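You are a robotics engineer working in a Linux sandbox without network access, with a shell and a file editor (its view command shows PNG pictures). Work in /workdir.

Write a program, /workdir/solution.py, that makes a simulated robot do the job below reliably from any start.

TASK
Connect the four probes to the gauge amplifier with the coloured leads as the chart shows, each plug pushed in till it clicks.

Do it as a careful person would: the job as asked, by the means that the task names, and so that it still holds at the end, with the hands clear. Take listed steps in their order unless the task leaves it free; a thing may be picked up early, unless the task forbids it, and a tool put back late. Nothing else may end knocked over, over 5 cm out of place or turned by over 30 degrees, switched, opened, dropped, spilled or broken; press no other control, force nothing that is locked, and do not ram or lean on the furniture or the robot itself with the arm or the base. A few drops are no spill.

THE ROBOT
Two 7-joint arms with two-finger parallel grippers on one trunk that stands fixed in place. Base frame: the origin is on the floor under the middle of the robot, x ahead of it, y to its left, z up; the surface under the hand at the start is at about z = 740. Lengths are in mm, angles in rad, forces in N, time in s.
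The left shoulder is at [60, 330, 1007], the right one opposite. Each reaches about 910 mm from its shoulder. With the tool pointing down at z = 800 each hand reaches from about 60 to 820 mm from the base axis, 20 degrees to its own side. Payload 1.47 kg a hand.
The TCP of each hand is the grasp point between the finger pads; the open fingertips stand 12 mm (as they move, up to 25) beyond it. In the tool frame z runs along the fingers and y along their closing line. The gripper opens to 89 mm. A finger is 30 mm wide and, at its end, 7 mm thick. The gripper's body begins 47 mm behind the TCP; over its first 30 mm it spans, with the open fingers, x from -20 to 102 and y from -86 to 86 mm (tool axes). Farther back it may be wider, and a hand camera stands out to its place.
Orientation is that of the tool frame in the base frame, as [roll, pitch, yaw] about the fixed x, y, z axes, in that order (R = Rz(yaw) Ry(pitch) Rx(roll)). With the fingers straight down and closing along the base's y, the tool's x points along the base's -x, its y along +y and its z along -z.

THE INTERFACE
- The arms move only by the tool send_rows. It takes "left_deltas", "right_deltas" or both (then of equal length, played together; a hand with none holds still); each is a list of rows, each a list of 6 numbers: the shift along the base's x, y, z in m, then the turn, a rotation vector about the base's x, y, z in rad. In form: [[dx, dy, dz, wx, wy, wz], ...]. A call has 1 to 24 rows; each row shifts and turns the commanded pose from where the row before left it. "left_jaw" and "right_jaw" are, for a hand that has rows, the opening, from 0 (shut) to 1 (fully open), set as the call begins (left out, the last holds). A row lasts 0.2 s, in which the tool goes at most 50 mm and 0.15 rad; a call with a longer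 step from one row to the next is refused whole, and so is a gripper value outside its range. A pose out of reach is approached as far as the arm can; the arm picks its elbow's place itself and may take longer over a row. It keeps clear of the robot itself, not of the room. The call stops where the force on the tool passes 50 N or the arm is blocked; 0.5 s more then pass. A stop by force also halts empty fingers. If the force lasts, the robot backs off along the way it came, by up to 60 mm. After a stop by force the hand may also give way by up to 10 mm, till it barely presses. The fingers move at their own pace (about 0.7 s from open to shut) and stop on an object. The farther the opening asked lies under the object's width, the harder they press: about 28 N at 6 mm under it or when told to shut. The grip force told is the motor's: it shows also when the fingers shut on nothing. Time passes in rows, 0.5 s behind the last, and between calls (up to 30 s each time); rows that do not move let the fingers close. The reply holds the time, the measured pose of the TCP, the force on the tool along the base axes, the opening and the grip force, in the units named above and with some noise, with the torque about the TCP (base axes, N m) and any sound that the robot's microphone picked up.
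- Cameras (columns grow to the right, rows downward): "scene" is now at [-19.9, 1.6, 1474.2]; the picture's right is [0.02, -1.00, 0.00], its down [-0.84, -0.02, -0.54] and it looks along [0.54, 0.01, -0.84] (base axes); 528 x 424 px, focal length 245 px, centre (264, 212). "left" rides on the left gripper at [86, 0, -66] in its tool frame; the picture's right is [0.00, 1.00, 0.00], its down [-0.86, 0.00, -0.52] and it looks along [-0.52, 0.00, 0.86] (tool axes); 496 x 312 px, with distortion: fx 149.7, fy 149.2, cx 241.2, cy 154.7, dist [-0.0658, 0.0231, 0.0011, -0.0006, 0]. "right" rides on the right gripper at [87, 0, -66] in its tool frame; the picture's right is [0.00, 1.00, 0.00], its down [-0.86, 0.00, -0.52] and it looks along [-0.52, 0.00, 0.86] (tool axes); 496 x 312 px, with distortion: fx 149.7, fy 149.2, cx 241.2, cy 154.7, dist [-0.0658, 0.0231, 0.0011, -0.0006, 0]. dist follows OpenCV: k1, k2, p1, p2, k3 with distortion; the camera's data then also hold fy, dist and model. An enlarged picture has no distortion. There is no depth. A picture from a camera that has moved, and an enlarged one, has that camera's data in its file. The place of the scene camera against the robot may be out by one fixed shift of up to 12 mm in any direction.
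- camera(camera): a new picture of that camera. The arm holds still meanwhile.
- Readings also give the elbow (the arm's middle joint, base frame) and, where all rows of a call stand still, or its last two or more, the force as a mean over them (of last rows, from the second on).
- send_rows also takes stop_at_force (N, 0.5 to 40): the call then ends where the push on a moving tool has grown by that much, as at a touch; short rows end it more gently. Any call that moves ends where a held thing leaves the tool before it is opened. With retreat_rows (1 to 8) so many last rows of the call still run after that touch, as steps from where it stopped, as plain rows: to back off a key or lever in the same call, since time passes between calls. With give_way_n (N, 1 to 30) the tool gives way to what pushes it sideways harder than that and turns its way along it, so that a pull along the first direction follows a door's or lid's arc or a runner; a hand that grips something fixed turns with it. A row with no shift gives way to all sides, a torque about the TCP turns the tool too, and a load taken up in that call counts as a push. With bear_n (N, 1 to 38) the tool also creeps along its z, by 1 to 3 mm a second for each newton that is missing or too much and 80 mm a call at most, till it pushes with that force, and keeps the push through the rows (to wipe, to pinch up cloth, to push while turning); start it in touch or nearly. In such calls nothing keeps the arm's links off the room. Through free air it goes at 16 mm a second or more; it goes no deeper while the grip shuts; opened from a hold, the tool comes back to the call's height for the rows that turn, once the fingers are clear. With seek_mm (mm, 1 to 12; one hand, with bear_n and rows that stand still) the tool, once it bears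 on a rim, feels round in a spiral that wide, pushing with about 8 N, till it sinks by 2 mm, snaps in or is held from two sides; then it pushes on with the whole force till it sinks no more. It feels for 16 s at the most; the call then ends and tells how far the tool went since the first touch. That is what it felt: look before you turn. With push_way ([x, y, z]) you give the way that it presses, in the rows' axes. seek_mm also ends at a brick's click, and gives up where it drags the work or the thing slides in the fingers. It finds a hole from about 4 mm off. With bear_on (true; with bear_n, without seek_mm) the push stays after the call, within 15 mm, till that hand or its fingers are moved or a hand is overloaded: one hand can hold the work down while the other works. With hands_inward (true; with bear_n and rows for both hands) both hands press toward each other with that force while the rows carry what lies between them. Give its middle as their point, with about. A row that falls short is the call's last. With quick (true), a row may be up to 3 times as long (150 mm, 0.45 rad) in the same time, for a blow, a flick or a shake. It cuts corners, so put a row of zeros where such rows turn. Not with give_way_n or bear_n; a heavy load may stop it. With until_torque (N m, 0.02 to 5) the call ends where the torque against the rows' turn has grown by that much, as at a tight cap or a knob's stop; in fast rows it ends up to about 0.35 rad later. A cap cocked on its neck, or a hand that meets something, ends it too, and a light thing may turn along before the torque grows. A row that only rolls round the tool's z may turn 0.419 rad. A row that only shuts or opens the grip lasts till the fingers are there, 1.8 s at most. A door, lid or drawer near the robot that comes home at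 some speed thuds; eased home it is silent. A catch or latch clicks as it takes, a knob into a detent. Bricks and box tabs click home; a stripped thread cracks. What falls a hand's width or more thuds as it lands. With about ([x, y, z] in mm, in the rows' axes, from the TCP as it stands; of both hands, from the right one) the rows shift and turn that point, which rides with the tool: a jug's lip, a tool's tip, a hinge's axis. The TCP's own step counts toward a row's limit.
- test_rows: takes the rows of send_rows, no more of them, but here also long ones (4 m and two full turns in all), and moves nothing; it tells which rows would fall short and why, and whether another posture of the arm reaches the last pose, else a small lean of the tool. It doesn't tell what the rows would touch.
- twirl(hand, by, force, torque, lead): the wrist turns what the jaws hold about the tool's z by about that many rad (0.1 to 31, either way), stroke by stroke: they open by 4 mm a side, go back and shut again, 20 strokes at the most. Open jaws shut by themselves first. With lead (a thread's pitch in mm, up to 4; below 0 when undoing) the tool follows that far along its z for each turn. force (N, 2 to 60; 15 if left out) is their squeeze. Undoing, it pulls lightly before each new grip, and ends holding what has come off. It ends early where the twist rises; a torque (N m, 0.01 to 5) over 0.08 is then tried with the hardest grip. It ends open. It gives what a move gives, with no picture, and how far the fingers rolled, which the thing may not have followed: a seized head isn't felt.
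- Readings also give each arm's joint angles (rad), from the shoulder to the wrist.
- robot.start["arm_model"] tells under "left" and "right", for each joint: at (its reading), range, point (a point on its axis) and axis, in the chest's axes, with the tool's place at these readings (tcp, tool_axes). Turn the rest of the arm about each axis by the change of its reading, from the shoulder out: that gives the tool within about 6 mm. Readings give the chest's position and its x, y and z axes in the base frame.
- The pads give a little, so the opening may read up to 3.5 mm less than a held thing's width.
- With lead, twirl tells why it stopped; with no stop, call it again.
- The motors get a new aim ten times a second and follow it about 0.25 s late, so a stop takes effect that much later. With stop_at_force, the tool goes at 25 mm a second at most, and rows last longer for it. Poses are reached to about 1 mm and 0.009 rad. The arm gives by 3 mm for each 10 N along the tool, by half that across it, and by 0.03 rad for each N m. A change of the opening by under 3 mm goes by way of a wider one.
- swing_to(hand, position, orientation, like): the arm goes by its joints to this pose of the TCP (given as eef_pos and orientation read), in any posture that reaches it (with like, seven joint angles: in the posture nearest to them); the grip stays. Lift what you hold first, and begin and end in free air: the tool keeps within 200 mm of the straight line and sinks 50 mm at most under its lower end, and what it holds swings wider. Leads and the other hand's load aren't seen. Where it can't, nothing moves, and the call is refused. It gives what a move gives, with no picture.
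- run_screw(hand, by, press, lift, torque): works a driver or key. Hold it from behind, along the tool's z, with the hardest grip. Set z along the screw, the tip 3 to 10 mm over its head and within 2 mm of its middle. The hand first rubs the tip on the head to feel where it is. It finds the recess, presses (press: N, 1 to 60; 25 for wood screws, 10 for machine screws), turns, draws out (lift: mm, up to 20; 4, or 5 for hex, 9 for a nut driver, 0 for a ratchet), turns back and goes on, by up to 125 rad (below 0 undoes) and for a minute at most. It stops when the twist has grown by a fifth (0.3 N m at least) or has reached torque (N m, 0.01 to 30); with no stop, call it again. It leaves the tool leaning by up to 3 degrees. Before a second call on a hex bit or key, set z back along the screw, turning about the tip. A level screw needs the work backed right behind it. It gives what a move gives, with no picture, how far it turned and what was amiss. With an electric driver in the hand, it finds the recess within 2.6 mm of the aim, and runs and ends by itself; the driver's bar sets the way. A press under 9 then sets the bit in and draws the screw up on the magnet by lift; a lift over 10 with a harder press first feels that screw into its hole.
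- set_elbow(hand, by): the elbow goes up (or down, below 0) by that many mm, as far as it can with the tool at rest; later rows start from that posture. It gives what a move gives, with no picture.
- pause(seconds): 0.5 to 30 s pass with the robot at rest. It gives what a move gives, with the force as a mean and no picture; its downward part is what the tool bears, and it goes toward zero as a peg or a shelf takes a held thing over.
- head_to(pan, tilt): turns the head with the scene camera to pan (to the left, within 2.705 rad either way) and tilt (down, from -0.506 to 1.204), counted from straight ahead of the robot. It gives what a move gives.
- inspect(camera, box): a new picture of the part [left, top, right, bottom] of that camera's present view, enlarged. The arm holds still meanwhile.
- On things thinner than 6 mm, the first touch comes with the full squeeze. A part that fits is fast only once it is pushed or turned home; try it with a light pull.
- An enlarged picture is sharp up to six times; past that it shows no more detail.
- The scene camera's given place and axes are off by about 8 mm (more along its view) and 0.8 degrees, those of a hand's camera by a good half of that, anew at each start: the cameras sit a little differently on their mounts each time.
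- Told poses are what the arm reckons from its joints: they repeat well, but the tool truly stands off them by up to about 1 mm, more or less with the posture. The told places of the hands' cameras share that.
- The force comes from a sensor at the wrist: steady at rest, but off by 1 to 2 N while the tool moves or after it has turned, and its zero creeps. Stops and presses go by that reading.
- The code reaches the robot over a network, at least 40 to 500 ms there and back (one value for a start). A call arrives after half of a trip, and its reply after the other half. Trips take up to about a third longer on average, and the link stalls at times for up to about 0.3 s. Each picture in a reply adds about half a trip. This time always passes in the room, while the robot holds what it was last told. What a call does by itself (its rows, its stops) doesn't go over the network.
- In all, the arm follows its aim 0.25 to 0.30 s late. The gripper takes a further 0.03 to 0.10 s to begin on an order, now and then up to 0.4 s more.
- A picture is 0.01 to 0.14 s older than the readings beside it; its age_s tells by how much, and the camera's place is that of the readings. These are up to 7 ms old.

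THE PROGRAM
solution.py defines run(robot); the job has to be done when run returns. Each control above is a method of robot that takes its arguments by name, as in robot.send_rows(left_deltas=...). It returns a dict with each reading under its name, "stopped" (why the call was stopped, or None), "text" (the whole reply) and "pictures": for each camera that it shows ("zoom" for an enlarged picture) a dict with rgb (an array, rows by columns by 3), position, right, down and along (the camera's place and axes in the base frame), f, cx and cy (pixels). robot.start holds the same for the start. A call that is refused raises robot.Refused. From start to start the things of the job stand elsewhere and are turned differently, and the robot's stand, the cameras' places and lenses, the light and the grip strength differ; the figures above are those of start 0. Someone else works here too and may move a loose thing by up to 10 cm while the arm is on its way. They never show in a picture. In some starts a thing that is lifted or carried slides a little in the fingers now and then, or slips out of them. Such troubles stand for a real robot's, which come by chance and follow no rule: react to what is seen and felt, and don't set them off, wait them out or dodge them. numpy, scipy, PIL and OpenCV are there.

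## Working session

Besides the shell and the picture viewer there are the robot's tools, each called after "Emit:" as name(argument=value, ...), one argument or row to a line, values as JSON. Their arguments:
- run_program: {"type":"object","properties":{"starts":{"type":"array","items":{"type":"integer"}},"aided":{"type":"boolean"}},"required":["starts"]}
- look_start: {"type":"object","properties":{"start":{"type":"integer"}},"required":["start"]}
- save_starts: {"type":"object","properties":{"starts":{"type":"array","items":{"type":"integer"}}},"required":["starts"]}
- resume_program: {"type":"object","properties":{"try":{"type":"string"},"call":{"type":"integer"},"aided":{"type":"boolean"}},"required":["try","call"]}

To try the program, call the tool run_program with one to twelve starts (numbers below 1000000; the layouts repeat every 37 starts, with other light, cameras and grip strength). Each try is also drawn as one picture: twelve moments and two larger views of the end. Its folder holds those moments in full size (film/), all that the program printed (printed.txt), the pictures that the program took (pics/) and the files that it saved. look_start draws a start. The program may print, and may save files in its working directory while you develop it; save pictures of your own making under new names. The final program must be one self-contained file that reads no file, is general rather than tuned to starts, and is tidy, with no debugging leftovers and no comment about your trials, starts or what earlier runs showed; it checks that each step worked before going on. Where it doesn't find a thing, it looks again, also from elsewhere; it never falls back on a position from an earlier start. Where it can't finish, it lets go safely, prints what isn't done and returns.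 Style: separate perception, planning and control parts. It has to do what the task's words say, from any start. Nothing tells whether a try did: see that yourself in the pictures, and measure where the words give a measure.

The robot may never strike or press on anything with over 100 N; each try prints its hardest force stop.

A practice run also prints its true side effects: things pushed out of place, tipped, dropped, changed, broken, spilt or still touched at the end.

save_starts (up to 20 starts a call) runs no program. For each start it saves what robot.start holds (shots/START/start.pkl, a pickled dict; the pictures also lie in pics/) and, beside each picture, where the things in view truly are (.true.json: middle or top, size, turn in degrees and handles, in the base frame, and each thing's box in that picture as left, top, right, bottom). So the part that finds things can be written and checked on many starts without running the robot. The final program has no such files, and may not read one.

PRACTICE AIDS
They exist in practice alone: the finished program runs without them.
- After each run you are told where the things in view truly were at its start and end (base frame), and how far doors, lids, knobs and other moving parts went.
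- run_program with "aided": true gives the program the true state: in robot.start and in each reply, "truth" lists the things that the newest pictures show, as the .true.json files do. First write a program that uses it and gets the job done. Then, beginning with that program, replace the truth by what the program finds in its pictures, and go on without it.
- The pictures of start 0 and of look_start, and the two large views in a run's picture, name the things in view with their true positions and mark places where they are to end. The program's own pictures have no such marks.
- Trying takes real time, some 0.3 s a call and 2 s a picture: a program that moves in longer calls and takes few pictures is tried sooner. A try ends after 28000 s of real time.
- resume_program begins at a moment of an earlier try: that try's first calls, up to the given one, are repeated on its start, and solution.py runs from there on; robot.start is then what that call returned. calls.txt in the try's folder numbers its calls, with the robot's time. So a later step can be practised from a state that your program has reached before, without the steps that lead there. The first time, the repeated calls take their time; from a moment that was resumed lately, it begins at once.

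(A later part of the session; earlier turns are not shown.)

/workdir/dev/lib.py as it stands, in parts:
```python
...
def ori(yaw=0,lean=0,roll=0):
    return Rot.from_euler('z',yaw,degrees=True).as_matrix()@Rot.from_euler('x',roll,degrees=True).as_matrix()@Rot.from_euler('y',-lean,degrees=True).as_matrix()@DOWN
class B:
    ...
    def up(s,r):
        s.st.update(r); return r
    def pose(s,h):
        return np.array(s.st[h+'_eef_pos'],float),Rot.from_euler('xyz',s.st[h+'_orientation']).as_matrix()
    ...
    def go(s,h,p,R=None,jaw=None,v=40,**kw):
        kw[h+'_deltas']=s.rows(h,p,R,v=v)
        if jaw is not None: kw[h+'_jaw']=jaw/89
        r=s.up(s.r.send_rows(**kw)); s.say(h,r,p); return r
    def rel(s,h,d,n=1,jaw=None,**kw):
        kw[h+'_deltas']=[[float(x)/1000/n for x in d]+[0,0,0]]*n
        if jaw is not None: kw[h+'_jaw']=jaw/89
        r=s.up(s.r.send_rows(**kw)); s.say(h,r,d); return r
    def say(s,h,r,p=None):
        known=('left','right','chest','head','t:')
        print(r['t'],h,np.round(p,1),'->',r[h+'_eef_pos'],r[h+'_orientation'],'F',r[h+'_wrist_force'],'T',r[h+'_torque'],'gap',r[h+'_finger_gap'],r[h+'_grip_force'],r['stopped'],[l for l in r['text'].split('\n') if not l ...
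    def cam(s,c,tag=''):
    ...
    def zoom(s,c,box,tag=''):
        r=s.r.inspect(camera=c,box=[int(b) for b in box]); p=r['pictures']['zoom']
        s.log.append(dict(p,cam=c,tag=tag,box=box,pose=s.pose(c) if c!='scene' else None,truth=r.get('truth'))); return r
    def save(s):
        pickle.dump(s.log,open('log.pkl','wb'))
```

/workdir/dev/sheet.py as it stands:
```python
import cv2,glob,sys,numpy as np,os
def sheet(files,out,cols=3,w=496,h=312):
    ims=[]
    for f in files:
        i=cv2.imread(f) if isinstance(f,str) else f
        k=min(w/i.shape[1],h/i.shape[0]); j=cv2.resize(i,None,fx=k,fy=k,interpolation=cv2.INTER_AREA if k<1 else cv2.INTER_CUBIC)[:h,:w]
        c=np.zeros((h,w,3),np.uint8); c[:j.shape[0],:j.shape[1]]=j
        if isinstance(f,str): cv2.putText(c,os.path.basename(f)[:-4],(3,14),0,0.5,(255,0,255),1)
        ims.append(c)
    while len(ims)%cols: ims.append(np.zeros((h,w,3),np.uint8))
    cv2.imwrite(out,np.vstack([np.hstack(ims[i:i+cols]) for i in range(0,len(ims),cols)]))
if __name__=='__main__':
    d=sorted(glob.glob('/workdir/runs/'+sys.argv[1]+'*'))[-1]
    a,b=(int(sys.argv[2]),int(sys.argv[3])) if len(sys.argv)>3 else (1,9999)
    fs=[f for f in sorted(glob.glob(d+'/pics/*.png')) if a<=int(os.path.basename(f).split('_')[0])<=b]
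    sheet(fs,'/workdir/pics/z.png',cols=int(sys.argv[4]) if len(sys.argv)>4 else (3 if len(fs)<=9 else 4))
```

View /workdir/pics/z.png

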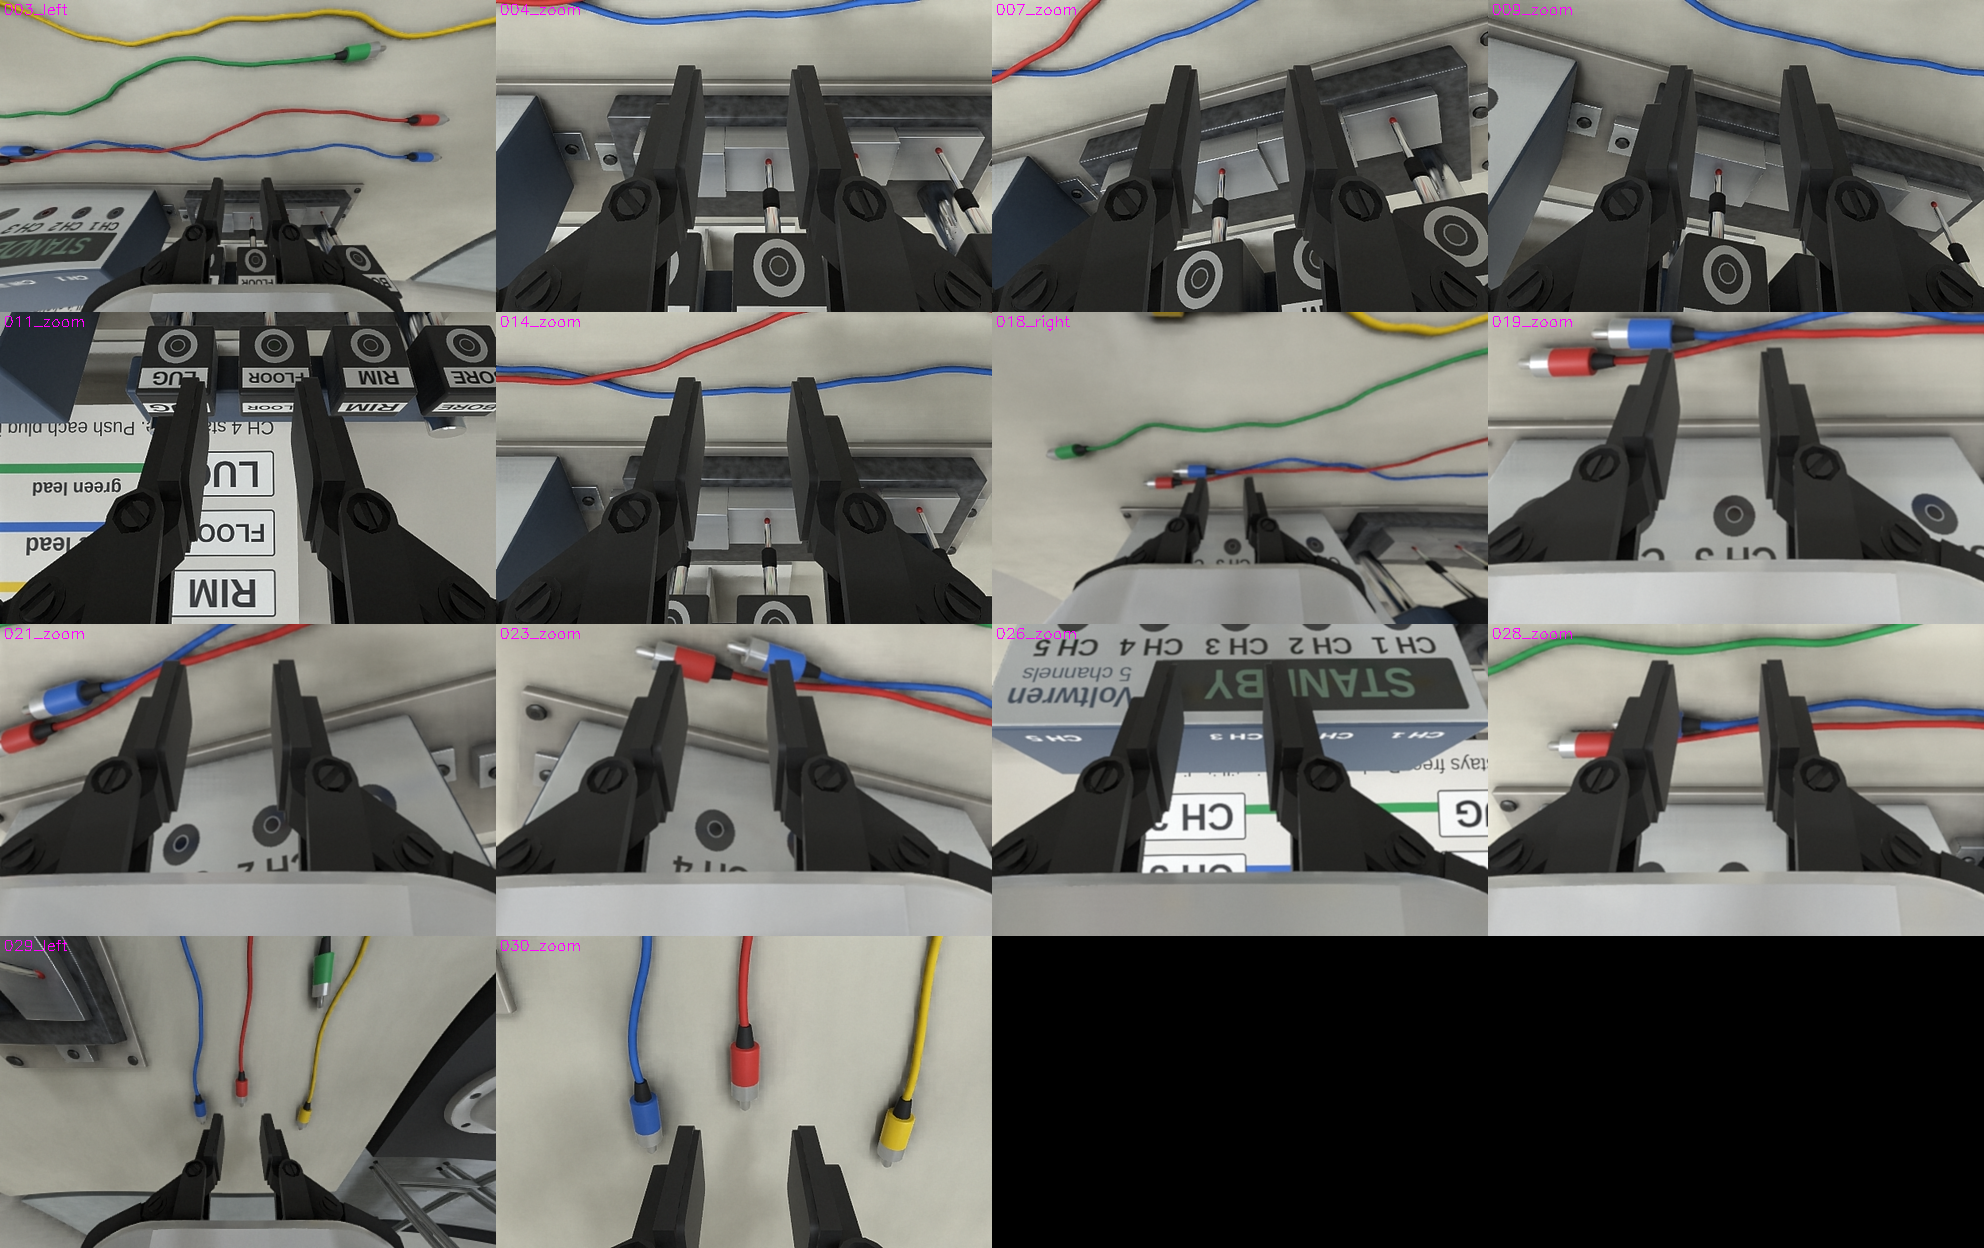

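```bash
cd /workdir; cat > dev/ba0.py <<'E'
import pickle,numpy as np
from scipy.optimize import least_squares
from scipy.spatial.transform import Rotation as Rot
L=pickle.load(open('runs/005_start0/log.pkl','rb'))
for l in L:
    p,R=l['pose']; print(l['cam'],np.round(R.T@(l['position']-p),2),np.round(R.T@l['along'],4),np.round(R.T@l['right'],4))
def proj(l,P,c):
    A=np.array([l['right'],l['down'],l['along']]); R=l['pose'][1]
    pos=l['position']+R@c[:3]; A=Rot.from_rotvec(c[3:]).as_matrix()@A
    d=A@(P-pos); return np.array([l['cx'],l['cy']])+l['f']*d[:2]/d[2]
for obs,x0 in (([(1,1,282,266),(2,1,207,278),(2,3,463,234),(3,1,239,272),(4,0,177,33),(4,1,273,33),(4,2,370,33),(4,3,466,33),(5,1,279,303)],[510,60,830,0,50]),
  ([(7,2,246,201),(7,3,418,200),(8,2,180,220),(8,3,272,201),(9,1,219,204)],[510,-260,790,0,46])):
  for shift in ([0],):
    def res(x):
        r=[]
        for i,k,u,v in obs:
            P=x[:3]+k*x[4]*np.array([-np.sin(x[3]),np.cos(x[3]),0])
            r+=list(proj(L[i],P,x[5:])-[u,v])
        return np.r_[r,x[5:8]/4,x[8:]/0.008]
    s=least_squares(res,np.r_[x0,np.zeros(6)],loss='soft_l1');print(np.round(s.x,3),np.round(s.fun,1))
E
python3 dev/ba0.py
```

```text
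left [ 86.93   0.76 -66.43] [-0.5181 -0.0019  0.8554] [-0.0013  1.      0.0013]
left [ 86.93   0.86 -66.43] [-0.5183 -0.0022  0.8552] [-0.0014  1.      0.0017]
left [ 8.690e+01 -4.000e-02 -6.677e+01] [-0.5171  0.0019  0.8559] [ 0.0015  1.     -0.0014]
left [ 87.47   0.39 -66.7 ] [-0.5175 -0.0017  0.8557] [-2.600e-03  9.999e-01  5.000e-04]
left [ 85.97   0.41 -67.19] [-0.517  -0.0011  0.8559] [-5.0e-04  1.0e+00  1.1e-03]
left [ 86.57   0.3  -66.77] [-5.160e-01  8.000e-04  8.566e-01] [-6.0e-04  1.0e+00 -1.3e-03]
right [ 88.73  -0.1  -65.62] [-5.187e-01  2.000e-04  8.551e-01] [-4.e-04  1.e+00 -5.e-04]
right [ 88.73  -0.3  -65.52] [-5.191e-01  2.000e-04  8.548e-01] [-7.e-04  1.e+00 -7.e-04]
right [ 88.12  -0.68 -65.3 ] [-5.179e-01  4.000e-04  8.554e-01] [ 4.e-04  1.e+00 -2.e-04]
right [ 88.17  -0.11 -65.88] [-5.180e-01 -3.000e-04  8.554e-01] [-6.e-04  1.e+00 -1.e-04]
right [ 89.19  -0.51 -65.62] [-5.177e-01 -1.000e-04  8.555e-01] [8.e-04 1.e+00 6.e-04]
right [ 88.77  -0.29 -65.58] [-5.173e-01 -2.000e-04  8.559e-01] [-3.e-04  1.e+00  1.e-04]
left [ 86.17   0.44 -66.87] [-5.174e-01 -7.000e-04  8.557e-01] [-4.e-04  1.e+00  7.e-04]
left [ 86.17   0.44 -66.87] [-5.174e-01 -7.000e-04  8.557e-01] [-4.e-04  1.e+00  7.e-04]
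[ 5.09495e+02  4.84130e+01  8.40335e+02  1.00000e-03  5.42420e+01
  8.13800e+00 -1.26440e+01  1.99700e+00  1.00000e-02  0.00000e+00
  2.00000e-03] [-1.800e+00 -6.000e+00  8.800e+00 -3.400e+00  2.000e-01  1.000e-01
  1.044e+02  8.100e+00 -3.000e-01  3.000e-01  2.000e-01  1.000e-01
 -5.000e-01 -1.000e-01 -2.000e-01 -3.000e-01 -1.700e+00  1.700e+00
  2.000e+00 -3.200e+00  5.000e-01  1.200e+00  0.000e+00  3.000e-01]
[ 5.04013e+02 -3.03031e+02  8.03665e+02  2.62000e-01  5.72970e+01
 -1.09500e+00  9.91000e-01 -3.70000e-02  1.90000e-02  2.30000e-01
  5.00000e-03] [ 7.7  2.7 -0.7 -0.1 -6.1  6.4  0.6 -2.7  0.  -1.  -0.3  0.2 -0.   2.3
 28.8  0.7]
```

```bash
cd /workdir; sed -i 's/(3,1,239,272)/(3,0,239,272)/; s/,loss=.soft_l1.//; s/(9,1,219,204)/(9,1,219,204)/; s/(7,3,418,200)/(7,4,418,200)/' dev/ba0.py; python3 dev/ba0.py | tail -7
cat > dev/e2.py <<'E'
def run(robot):
    b=B(robot)
    def tr(c,col):
        r=b.zoom(c,[181,170,301,246])
        print([(t['centre'],t['yaw'],t['tilt']) for t in r['truth'] if t['name']==col+' plug'])
    b.go('right',[400,-300,950],ori(),jaw=30)
    h='left'
    b.go(h,[444,354-8,800],ori(88),jaw=34)
    b.go(h,[444,354-8,770],ori(88))
    b.rel(h,[0,0,-20],n=10,stop_at_force=4)
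    b.rel(h,[0,0,4])
    tr(h,'blue')
    b.rel(h,[0,0,0],n=1,jaw=0)
    b.rel(h,[0,0,0],n=2)
    tr(h,'blue')
    b.rel(h,[0,0,90],n=4)
    tr(h,'blue')
    b.go(h,[455,110,850],ori(),v=20)
    b.rel(h,[0,0,0],n=2)
    tr(h,'blue')
    b.zoom(h,[141,170,341,296])
    b.zoom('scene',[150,130,290,242])
    b.save()
E
cat dev/lib.py dev/e2.py > solution.py
```

```text
  5.79200e+00 -1.74900e+00 -8.57000e-01  3.10000e-02 -7.00000e-03
 -1.00000e-03] [ 0.1 -1.8  0.9 -2.3 -0.3  0.4  0.1 -0.9 -0.8  0.7  0.3  0.3 -0.  -0.2
  0.1 -0.6 -0.5  5.1  1.4 -0.4 -0.2  3.9 -0.9 -0.1]
[ 5.04278e+02 -2.44088e+02  7.76855e+02 -5.00000e-02  4.37930e+01
 -4.69000e-01  6.48700e+00 -1.00000e-01 -2.00000e-03 -3.20000e-02
 -1.10000e-02] [-2.4  0.4  2.   1.1  3.8 -1.4 -3.4  0.6  0.4 -0.6 -0.1  1.6 -0.  -0.3
 -4.  -1.3]
```

Emit:
run_program(
  starts=[0],
  aided=true,
)

```text
start 0: the program ran to its end; ended at 19 s after 16 calls; force stops 0; side effects: pw blue lead a is still touched; picture: runs/006_start0/film.png
truly, at the start (base frame, mm): red lead middle [415.0, 41.0, 745.0]; red plug middle [392.0, 324.0, 747.0], turned 179.0 degrees; red plug middle [451.0, -241.0, 747.0], turned 1.0 degrees; yellow lead middle [305.0, 79.0, 742.0]; yellow plug middle [310.0, 365.0, 747.0], turned 3.0 degrees; yellow plug middle [301.0, -207.0, 747.0], turned 3.0 degrees; blue lead middle [438.0, 76.0, 742.0]; blue plug middle [444.0, 354.0, 747.0], turned 178.0 degrees; blue plug middle [435.0, -202.0, 747.0], turned 0.0 degrees; green lead middle [363.0, -60.0, 743.0]; green plug middle [325.0, 215.0, 747.0], turned -172.0 degrees; green plug middle [410.0, -333.0, 747.0], turned 11.0 degrees; wiring chart middle [765.0, -63.0, 908.0], turned -89.0 degrees
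truly, at the end (base frame, mm): red lead middle [421.0, 44.0, 743.0]; red plug middle [393.0, 327.0, 747.0], turned 149.0 degrees; red plug middle [456.0, -239.0, 747.0], turned 174.0 degrees; yellow lead middle [305.0, 79.0, 742.0]; yellow plug middle [310.0, 365.0, 747.0], turned 3.0 degrees; yellow plug middle [301.0, -207.0, 747.0], turned 3.0 degrees; blue lead middle [411.0, 40.0, 765.0]; blue plug middle [461.0, 109.0, 829.0], turned 94.0 degrees; blue plug middle [424.0, -192.0, 747.0], turned 180.0 degrees; green lead middle [363.0, -60.0, 743.0]; green plug middle [325.0, 215.0, 747.0], turned -172.0 degrees; green plug middle [410.0, -333.0, 747.0], turned 11.0 degrees; wiring chart middle [765.0, -63.0, 908.0], turned -89.0 degrees
1.6 right [ 400 -300  950] -> [399.4, -300.1, 949.6] [3.138, -0.002, -3.141] F [0.3, 0.0, 0.2] T [0.02, 0.06, 0.0] gap 29.4 0.1 None []
5.3 left [444 346 800] -> [444.2, 344.5, 799.7] [3.14, -0.003, -1.606] F [-0.4, 0.0, -1.6] T [0.0, -0.06, 0.01] gap 33.9 0.0 None []
6.2 left [444 346 770] -> [443.3, 346.5, 769.6] [-3.141, 0.003, -1.604] F [-0.1, 0.0, -1.9] T [0.0, -0.04, 0.0] gap 33.9 0.0 None []
8.0 left [  0   0 -20] -> [444.3, 346.5, 764.5] [-3.141, 0.005, -1.606] F [-0.2, 0.1, 0.7] T [0.03, 0.01, -0.01] gap 33.9 0.2 stopped in row 5 (left hand): the force on the tool changed by as much as was asked; the commanded pose now lies on the row's line, as far along as the tool got ["stopped in row 5 (left hand): the force on the tool changed by as much as was asked; the commanded pose now lies on the row's line, as far along as the tool got"]
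9.6 left [0 0 4] -> [443.9, 347.5, 768.3] [-3.139, 0.005, -1.604] F [-0.1, -0.1, -0.2] T [0.02, -0.01, 0.0] gap 33.9 0.0 None []
[([444.0, 354.0, 747.0], 178.0, 90), ([435.0, -202.0, 747.0], 0.0, 90)]
11.0 left [0 0 0] -> [443.8, 347.4, 768.2] [-3.139, 0.005, -1.604] F [-0.2, -0.1, -0.1] T [0.0, -0.03, 0.01] gap 14.1 28.2 None []
12.1 left [0 0 0] -> [443.8, 347.4, 768.2] [-3.139, 0.005, -1.604] F [-0.2, 0.0, -0.2] T [-0.01, -0.02, 0.01] gap 14.1 28.4 None []
[([444.0, 354.0, 747.0], 179.0, 90), ([435.0, -202.0, 747.0], 0.0, 90)]
13.9 left [ 0  0 90] -> [443.7, 347.0, 858.8] [-3.141, 0.005, -1.604] F [-0.4, -0.1, -0.7] T [-0.01, -0.05, 0.0] gap 14.1 27.8 None []
[([444.0, 353.0, 837.0], 179.0, 90), ([431.0, -188.0, 747.0], 5.0, 90)]
17.3 left [455 110 850] -> [455.1, 109.3, 850.8] [-3.14, -0.003, 3.14] F [0.4, 0.1, 1.4] T [-0.01, 0.07, -0.01] gap 14.1 28.2 None []
18.4 left [0 0 0] -> [454.8, 109.8, 850.6] [-3.138, -0.003, 3.142] F [0.3, 0.3, 1.4] T [-0.03, 0.06, -0.01] gap 14.1 27.8 None []
[([461.0, 109.0, 829.0], 94.0, 89), ([424.0, -192.0, 747.0], 180.0, 90)]
```

```bash
cd /workdir; python3 dev/sheet.py 006; cat runs/006*/calls.txt | tail -3
```

```text
14 18.6 s inspect
15 18.8 s inspect
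16 19.1 s inspect
```

View /workdir/pics/z.png

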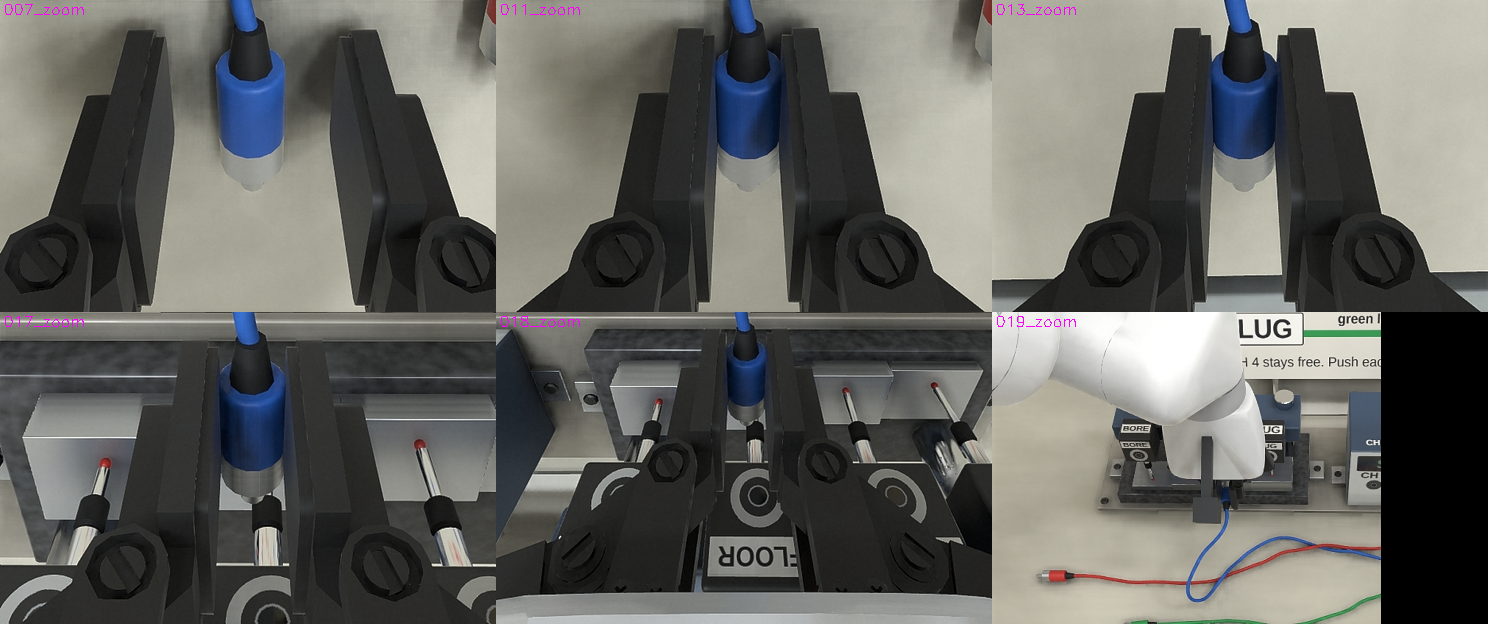

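```bash
cd /workdir; python3 dev/ba0.py | tail -8 | head -2
cat > dev/e3.py <<'E'
def run(robot):
    b=B(robot); h='left'
    b.up(robot.pause(seconds=0.5))
    def tr(c,col):
        r=b.zoom(c,[181,185,301,261])
        print([(t['centre'],t['yaw'],t['tilt']) for t in r['truth'] if t['name']==col+' plug'])
    b.go(h,[470,111,858],ori())
    tr(h,'blue')
    b.rel(h,[25,0,0],n=20,stop_at_force=4)
    tr(h,'blue')
    for i in range(8):
        b.rel(h,[1.5,0,0],n=2,stop_at_force=25)
        if abs(b.st[h+'_wrist_force'][0])>20: break
    tr(h,'blue')
    b.save()
E
cat dev/lib.py dev/e3.py > solution.py
```

```text
[ 5.04588e+02  6.21870e+01  8.52080e+02 -1.00000e-03  5.21060e+01
  5.79200e+00 -1.74900e+00 -8.57000e-01  3.10000e-02 -7.00000e-03
```

Emit:
resume_program(
  try="006_start0",
  call=16,
  aided=true,
)

```text
start 0: the program ran to its end; ended at 32 s after 13 calls; force stops 0; side effects: pw blue lead a is still touched; picture: runs/007_start0/film.png
truly, at the start (base frame, mm): red lead middle [415.0, 41.0, 745.0]; red plug middle [392.0, 324.0, 747.0], turned 179.0 degrees; red plug middle [451.0, -241.0, 747.0], turned 1.0 degrees; yellow lead middle [305.0, 79.0, 742.0]; yellow plug middle [310.0, 365.0, 747.0], turned 3.0 degrees; yellow plug middle [301.0, -207.0, 747.0], turned 3.0 degrees; blue lead middle [438.0, 76.0, 742.0]; blue plug middle [444.0, 354.0, 747.0], turned 178.0 degrees; blue plug middle [435.0, -202.0, 747.0], turned 0.0 degrees; green lead middle [363.0, -60.0, 743.0]; green plug middle [325.0, 215.0, 747.0], turned -172.0 degrees; green plug middle [410.0, -333.0, 747.0], turned 11.0 degrees; wiring chart middle [765.0, -63.0, 908.0], turned -89.0 degrees
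truly, at the end (base frame, mm): red lead middle [421.0, 44.0, 743.0]; red plug middle [393.0, 327.0, 747.0], turned 132.0 degrees; red plug middle [456.0, -239.0, 747.0], turned 155.0 degrees; yellow lead middle [305.0, 79.0, 742.0]; yellow plug middle [310.0, 365.0, 747.0], turned 3.0 degrees; yellow plug middle [301.0, -207.0, 747.0], turned 3.0 degrees; blue lead middle [416.0, 43.0, 768.0]; blue plug middle [482.0, 110.0, 834.0], turned 90.0 degrees; blue plug middle [422.0, -193.0, 747.0], turned 179.0 degrees; green lead middle [363.0, -60.0, 743.0]; green plug middle [325.0, 215.0, 747.0], turned -172.0 degrees; green plug middle [410.0, -333.0, 747.0], turned 11.0 degrees; wiring chart middle [765.0, -63.0, 908.0], turned -89.0 degrees
21.3 left [470 111 858] -> [470.5, 110.8, 857.6] [3.137, -0.002, 3.14] F [0.4, 0.1, 1.2] T [-0.01, 0.07, 0.0] gap 14.1 27.9 None []
[([477.0, 111.0, 836.0], 93.0, 90), ([424.0, -192.0, 747.0], 180.0, 89)]
23.7 left [25  0  0] -> [474.7, 111.4, 857.1] [3.137, -0.002, 3.14] F [-0.6, 0.1, -0.5] T [-0.02, 0.03, 0.0] gap 14.1 27.6 stopped in row 7 (left hand): the force on the tool changed by as much as was asked; the commanded pose now lies on the row's line, as far along as the tool got ["stopped in row 7 (left hand): the force on the tool changed by as much as was asked; the commanded pose now lies on the row's line, as far along as the tool got"]
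[([481.0, 111.0, 836.0], 93.0, 89), ([424.0, -192.0, 747.0], 180.0, 89)]
25.1 left [1.5 0.  0. ] -> [474.7, 110.7, 857.4] [3.135, -0.005, 3.14] F [-4.8, 0.8, 1.3] T [0.01, 0.06, 0.01] gap 14.1 27.7 None []
26.2 left [1.5 0.  0. ] -> [474.8, 110.5, 857.0] [3.133, -0.009, 3.138] F [-6.4, 0.8, 0.8] T [0.01, 0.11, 0.02] gap 14.1 27.5 None []
27.3 left [1.5 0.  0. ] -> [475.0, 110.5, 857.1] [3.131, -0.012, 3.138] F [-11.1, 1.6, 2.9] T [0.05, 0.16, 0.04] gap 14.1 28.4 None []
28.5 left [1.5 0.  0. ] -> [475.0, 110.5, 856.9] [3.133, -0.011, 3.137] F [-13.1, 2.3, 3.5] T [-0.04, 0.16, 0.04] gap 14.1 27.9 None []
29.6 left [1.5 0.  0. ] -> [475.4, 110.5, 856.6] [3.133, -0.012, 3.135] F [-17.5, 2.5, 5.3] T [0.06, 0.22, 0.08] gap 14.1 27.9 None []
30.8 left [1.5 0.  0. ] -> [475.5, 110.5, 856.4] [3.133, -0.016, 3.134] F [-19.8, 3.2, 5.9] T [0.05, 0.23, 0.07] gap 14.1 28.1 None []
31.8 left [1.5 0.  0. ] -> [475.7, 110.4, 855.7] [3.131, -0.019, 3.135] F [-23.1, 3.4, 6.6] T [0.09, 0.28, 0.1] gap 13.4 27.7 None []
[([482.0, 110.0, 834.0], 90.0, 90), ([422.0, -193.0, 747.0], 179.0, 90)]
```

```bash
cd /workdir; python3 dev/sheet.py 007
```

```text
(no output)
```

View /workdir/pics/z.png

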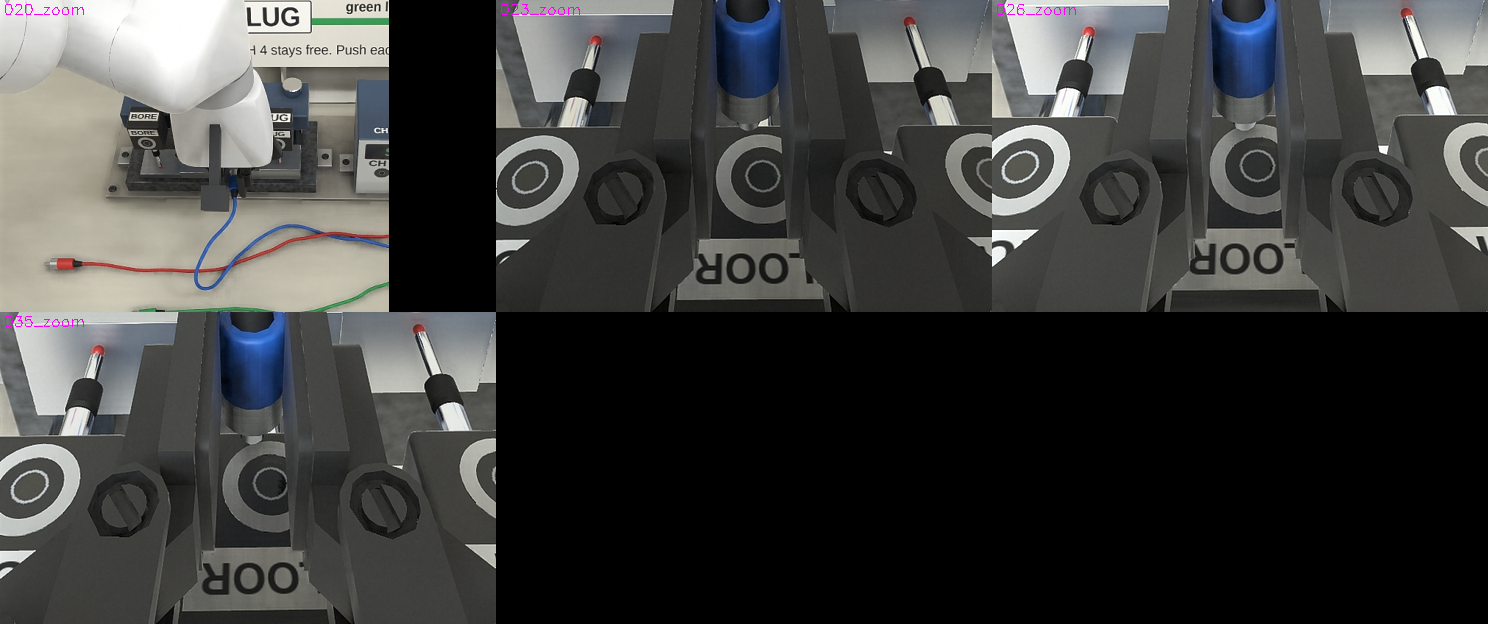

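```bash
cd /workdir; sed -i 's/\[470,111,858\]/[468,113.5,867.5]/' dev/e3.py; sed -i "s/r\['stopped'\],\[l for/[l[:150] for/" dev/lib.py; sed -i 's/    b.save()/    b.rel(h,[0,0,0],jaw=24); tr(h,"blue"); b.rel(h,[-10,0,40],n=3); b.rel(h,[-60,-150,0],n=6); tr(h,"blue"); b.cam(h); b.zoom("scene",[190,180,260,236])/' dev/e3.py
cat dev/lib.py dev/e3.py > solution.py
```

```text
(no output)
```

Emit:
resume_program(
  try="006_start0",
  call=16,
  aided=true,
)

```text
start 0: the program ran to its end; ended at 39 s after 21 calls; force stops 0; side effects: none; picture: runs/008_start0/film.png
truly, at the start (base frame, mm): red lead middle [415.0, 41.0, 745.0]; red plug middle [392.0, 324.0, 747.0], turned 179.0 degrees; red plug middle [451.0, -241.0, 747.0], turned 1.0 degrees; yellow lead middle [305.0, 79.0, 742.0]; yellow plug middle [310.0, 365.0, 747.0], turned 3.0 degrees; yellow plug middle [301.0, -207.0, 747.0], turned 3.0 degrees; blue lead middle [438.0, 76.0, 742.0]; blue plug middle [444.0, 354.0, 747.0], turned 178.0 degrees; blue plug middle [435.0, -202.0, 747.0], turned 0.0 degrees; green lead middle [363.0, -60.0, 743.0]; green plug middle [325.0, 215.0, 747.0], turned -172.0 degrees; green plug middle [410.0, -333.0, 747.0], turned 11.0 degrees; wiring chart middle [765.0, -63.0, 908.0], turned -89.0 degrees
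truly, at the end (base frame, mm): red lead middle [421.0, 44.0, 743.0]; red plug middle [393.0, 327.0, 747.0], turned 80.0 degrees; red plug middle [456.0, -239.0, 747.0], turned 158.0 degrees; yellow lead middle [305.0, 79.0, 742.0]; yellow plug middle [310.0, 365.0, 747.0], turned 3.0 degrees; yellow plug middle [301.0, -207.0, 747.0], turned 3.0 degrees; blue lead middle [418.0, 44.0, 771.0]; blue plug middle [490.0, 114.0, 846.0], turned 94.0 degrees; blue plug middle [424.0, -192.0, 747.0], turned 180.0 degrees; green lead middle [363.0, -60.0, 743.0]; green plug middle [325.0, 215.0, 747.0], turned -172.0 degrees; green plug middle [410.0, -333.0, 747.0], turned 11.0 degrees; wiring chart middle [765.0, -63.0, 908.0], turned -89.0 degrees
21.3 left [468.  113.5 867.5] -> [468.2, 113.4, 867.3] [3.139, 0.002, 3.14] F [0.5, -0.1, 1.7] T [0.0, 0.08, 0.0] gap 14.1 27.9 []
[([475.0, 113.0, 846.0], 92.0, 90), ([424.0, -192.0, 747.0], 180.0, 89)]
23.8 left [25  0  0] -> [475.0, 114.0, 867.3] [3.134, 0.002, -3.14] F [0.3, 2.1, 0.3] T [0.04, -0.03, 0.07] gap 14.1 27.9 ["stopped in row 8 (left hand): the force on the tool changed by as much as was asked; the commanded pose now lies on the row's line, as far along as th"]
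[([482.0, 114.0, 846.0], 92.0, 90), ([424.0, -192.0, 747.0], 180.0, 89)]
25.2 left [1.5 0.  0. ] -> [475.0, 113.9, 867.3] [3.133, -0.002, -3.14] F [-2.0, 2.9, 1.4] T [0.07, -0.03, 0.08] gap 14.1 27.7 []
26.3 left [1.5 0.  0. ] -> [476.2, 114.0, 867.3] [3.133, -0.002, -3.14] F [-3.3, 3.1, 1.9] T [0.08, -0.02, 0.08] gap 14.1 27.5 []
27.4 left [1.5 0.  0. ] -> [477.3, 113.9, 867.6] [3.133, -0.003, -3.14] F [-4.8, 3.5, 2.4] T [0.07, 0.03, 0.08] gap 14.1 28.4 []
28.5 left [1.5 0.  0. ] -> [477.5, 113.9, 867.6] [3.133, -0.005, -3.141] F [-6.5, 3.8, 2.8] T [0.07, 0.04, 0.11] gap 14.1 27.8 []
29.6 left [1.5 0.  0. ] -> [478.9, 113.8, 867.5] [3.133, -0.007, 3.142] F [-8.1, 4.0, 3.5] T [0.08, 0.1, 0.11] gap 14.1 28.0 []
30.8 left [1.5 0.  0. ] -> [479.4, 113.7, 867.7] [3.131, -0.007, 3.142] F [-10.0, 4.3, 4.3] T [0.09, 0.08, 0.11] gap 14.1 27.9 []
31.8 left [1.5 0.  0. ] -> [480.5, 114.0, 867.6] [3.131, -0.009, 3.142] F [-12.3, 4.5, 5.3] T [0.12, 0.08, 0.13] gap 14.1 27.7 []
33.0 left [1.5 0.  0. ] -> [483.1, 114.2, 867.7] [3.131, -0.007, 3.142] F [-9.2, 4.2, 4.3] T [0.07, 0.08, 0.11] gap 14.1 27.9 ['heard: snap']
[([490.0, 114.0, 846.0], 94.0, 89), ([424.0, -192.0, 747.0], 180.0, 90)]
34.8 left [0 0 0] -> [483.3, 114.2, 867.7] [3.131, -0.007, 3.142] F [-0.1, 0.0, 0.0] T [0.0, 0.0, 0.01] gap 24.0 0.0 []
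[([490.0, 114.0, 846.0], 94.0, 89), ([424.0, -192.0, 747.0], 180.0, 90)]
36.5 left [-10   0  40] -> [477.6, 113.1, 907.5] [3.14, 0.004, -3.141] F [-0.1, 0.3, 0.2] T [-0.05, 0.0, 0.01] gap 24.0 0.1 []
38.4 left [ -60 -150    0] -> [417.3, -36.6, 907.6] [3.138, 0.004, -3.14] F [0.1, -0.1, 0.4] T [0.01, 0.03, 0.0] gap 24.0 0.0 []
[([490.0, 114.0, 846.0], 94.0, 89), ([424.0, -192.0, 747.0], 180.0, 90)]
```

```bash
cd /workdir; python3 dev/sheet.py 008 21 99
```

```text
(no output)
```

View /workdir/pics/z.png

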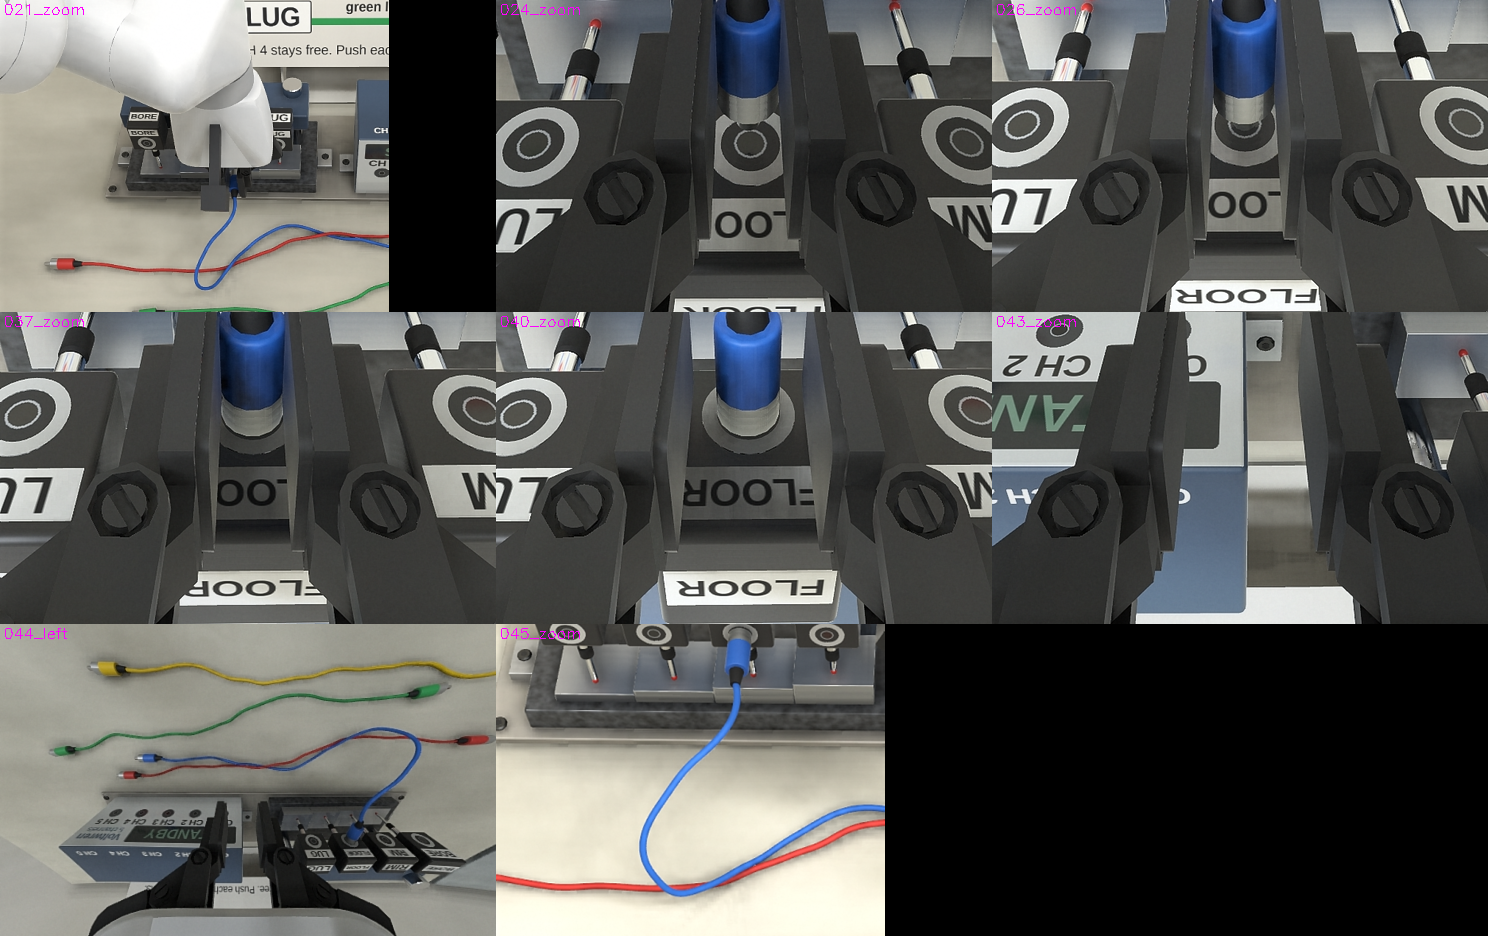

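```bash
cd /workdir; cat > dev/e4.py <<'E'
def run(robot):
    b=B(robot); h='left'
    b.up(robot.pause(seconds=0.5))
    say=b.say; b.say=lambda *a:None
    tip=np.array([-30.5,0,21.5]); S=np.array([505.5,114,846.])
    for dy,dz,pi,ya in ((0,0,0,0),(1.5,0,0,0),(2.5,0,0,0),(3.5,0,0,0),(-1.5,0,0,0),(-2.5,0,0,0),(0,1.5,0,0),(0,2.5,0,0),(0,3.5,0,0),(0,-1.5,0,0),(0,-2.5,0,0),(0,0,8,0),(0,0,15,0),(0,0,0,10)):
        R=ori(ya,pi); p=S+[-5,dy,dz]-R@tip
        b.go(h,p,R); b.rel(h,[0,0,0]); b.go(h,p,R)
        p0,R0=b.pose(h)
        r=b.rel(h,[16,0,0],n=12,stop_at_force=7)
        p1,R1=b.pose(h)
        print((dy,dz,pi,ya),np.round(p0+R0@tip-S,1),np.round(p1+R1@tip-S,1),r[h+'_wrist_force'],'heard' in r['text'])
        b.rel(h,[-12,0,0],n=2)
    b.say=say
    R=ori(); p=S+[-5,0,0]-R@tip
    b.go(h,p,R); b.go(h,p,R)
    b.zoom(h,[181,185,301,261])
    b.rel(h,[24,0,0],n=18,stop_at_force=20)
    b.rel(h,[-4,0,0],n=2)
    for i in range(7): b.rel(h,[-1.5,0,0],n=1)
E
cat dev/lib.py dev/e4.py > solution.py
```

```text
(no output)
```

Emit:
resume_program(
  try="006_start0",
  call=16,
)

```text
start 0: the program ran to its end; ended at 121 s after 83 calls; force stops 0; side effects: pw blue lead a is still touched; picture: runs/009_start0/film.png
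truly, at the start (base frame, mm): red lead middle [415.0, 41.0, 745.0]; red plug middle [392.0, 324.0, 747.0], turned 179.0 degrees; red plug middle [451.0, -241.0, 747.0], turned 1.0 degrees; yellow lead middle [305.0, 79.0, 742.0]; yellow plug middle [310.0, 365.0, 747.0], turned 3.0 degrees; yellow plug middle [301.0, -207.0, 747.0], turned 3.0 degrees; blue lead middle [438.0, 76.0, 742.0]; blue plug middle [444.0, 354.0, 747.0], turned 178.0 degrees; blue plug middle [435.0, -202.0, 747.0], turned 0.0 degrees; green lead middle [363.0, -60.0, 743.0]; green plug middle [325.0, 215.0, 747.0], turned -172.0 degrees; green plug middle [410.0, -333.0, 747.0], turned 11.0 degrees; wiring chart middle [765.0, -63.0, 908.0], turned -89.0 degrees
truly, at the end (base frame, mm): red lead middle [421.0, 44.0, 744.0]; red plug middle [393.0, 327.0, 747.0], turned 53.0 degrees; red plug middle [456.0, -239.0, 747.0], turned 150.0 degrees; yellow lead middle [305.0, 79.0, 742.0]; yellow plug middle [310.0, 365.0, 747.0], turned 3.0 degrees; yellow plug middle [301.0, -207.0, 747.0], turned 3.0 degrees; blue lead middle [413.0, 44.0, 770.0]; blue plug middle [476.0, 113.0, 846.0], turned 93.0 degrees; blue plug middle [414.0, -194.0, 747.0], turned 176.0 degrees; green lead middle [363.0, -60.0, 743.0]; green plug middle [325.0, 215.0, 747.0], turned -172.0 degrees; green plug middle [410.0, -333.0, 747.0], turned 11.0 degrees; wiring chart middle [765.0, -63.0, 908.0], turned -89.0 degrees
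 [-4.7  1.9  0.1] [ 3.9  0.4 -0.1] [0.5, -2.1, -0.5] False
(3.5, 0, 0, 0) [-5.   4.3  0.1] [2.3 0.4 0.1] [0.1, -2.7, -0.4] False
(-1.5, 0, 0, 0) [-5.6 -1.  -0.4] [ 2.8  0.4 -0.1] [-0.5, 2.6, 0.6] False
(-2.5, 0, 0, 0) [-5.3 -2.1  0.2] [ 2.   0.3 -0.5] [0.7, 2.1, -0.1] False
(0, 1.5, 0, 0) [-5.2  0.1  1.6] [ 3.9  0.2 -0.1] [0.3, -0.8, -3.4] False
(0, 2.5, 0, 0) [-5.1 -0.3  1.9] [0.8 0.4 0.6] [0.5, -0.8, -2.9] False
(0, 3.5, 0, 0) [-5.  -0.4  4. ] [0.5 0.3 0.9] [-0.8, 1.5, -2.3] False
(0, -1.5, 0, 0) [-4.8  0.4 -0.6] [ 0.8  0.6 -1. ] [-1.1, 0.4, 0.6] False
(0, -2.5, 0, 0) [-5.6  0.7 -2.7] [-0.2  0.2 -2.1] [-1.0, 0.5, 0.9] False
(0, 0, 8, 0) [-4.5  0.5 -0. ] [-0.   0.2  0.6] [0.1, 0.2, -0.1] False
(0, 0, 15, 0) [-4.9  1.   0.2] [-0.2  0.3  0.6] [0.1, 0.4, 0.2] False
(0, 0, 0, 10) [-4.6  0.7 -0.1] [0.1 0.4 0.3] [0.5, -0.3, 0.1] False
107.8 left [470.  114.  867.5] -> [470.8, 114.3, 868.1] [3.138, -0.002, -3.142] F [0.2, 0.1, -0.2] T [-0.01, 0.04, 0.0] gap 13.4 28.1 []
108.8 left [470.  114.  867.5] -> [469.5, 113.1, 867.5] [-3.137, -0.002, -3.141] F [0.3, 0.2, -0.4] T [-0.01, 0.04, -0.01] gap 13.4 28.0 []
113.5 left [24  0  0] -> [484.3, 114.3, 867.5] [3.138, -0.007, -3.14] F [-0.5, 0.0, -0.2] T [0.01, -0.04, 0.0] gap 13.4 28.3 ['heard: snap', "stopped in row 18 (left hand): the force on the tool changed by as much as was asked; the commanded pose now lies on the row's line, as far along as t"]
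114.6 left [-4  0  0] -> [484.0, 114.4, 867.2] [-3.136, 0.005, -3.136] F [5.6, 1.1, -3.0] T [0.03, -0.07, 0.03] gap 13.4 27.7 []
115.5 left [-1.5  0.   0. ] -> [483.0, 114.2, 867.1] [-3.133, 0.009, -3.138] F [8.5, -0.5, -3.8] T [-0.02, -0.1, -0.03] gap 13.4 27.6 []
116.4 left [-1.5  0.   0. ] -> [482.4, 114.4, 867.3] [-3.135, 0.009, -3.136] F [9.1, 0.6, -3.9] T [0.02, -0.09, 0.01] gap 13.4 27.9 []
117.3 left [-1.5  0.   0. ] -> [480.7, 114.3, 866.8] [-3.135, 0.009, -3.138] F [8.9, -0.7, -3.7] T [-0.01, -0.11, -0.03] gap 13.4 27.6 []
118.2 left [-1.5  0.   0. ] -> [474.7, 114.3, 867.3] [-3.138, 0.003, -3.136] F [0.2, 2.8, 0.6] T [0.0, -0.05, 0.07] gap 13.4 28.0 ['heard: pop']
119.1 left [-1.5  0.   0. ] -> [473.7, 112.6, 867.4] [-3.136, 0.002, -3.141] F [-0.1, 0.1, 0.0] T [0.0, -0.01, -0.01] gap 13.4 28.0 []
120.0 left [-1.5  0.   0. ] -> [472.1, 113.8, 867.4] [-3.136, 0.002, -3.14] F [-0.2, 0.1, -0.2] T [0.0, -0.04, 0.0] gap 13.4 27.5 []
120.9 left [-1.5  0.   0. ] -> [469.8, 113.5, 867.4] [-3.136, 0.002, -3.14] F [-0.3, 0.1, -0.2] T [0.0, -0.05, 0.01] gap 13.4 27.5 []
```

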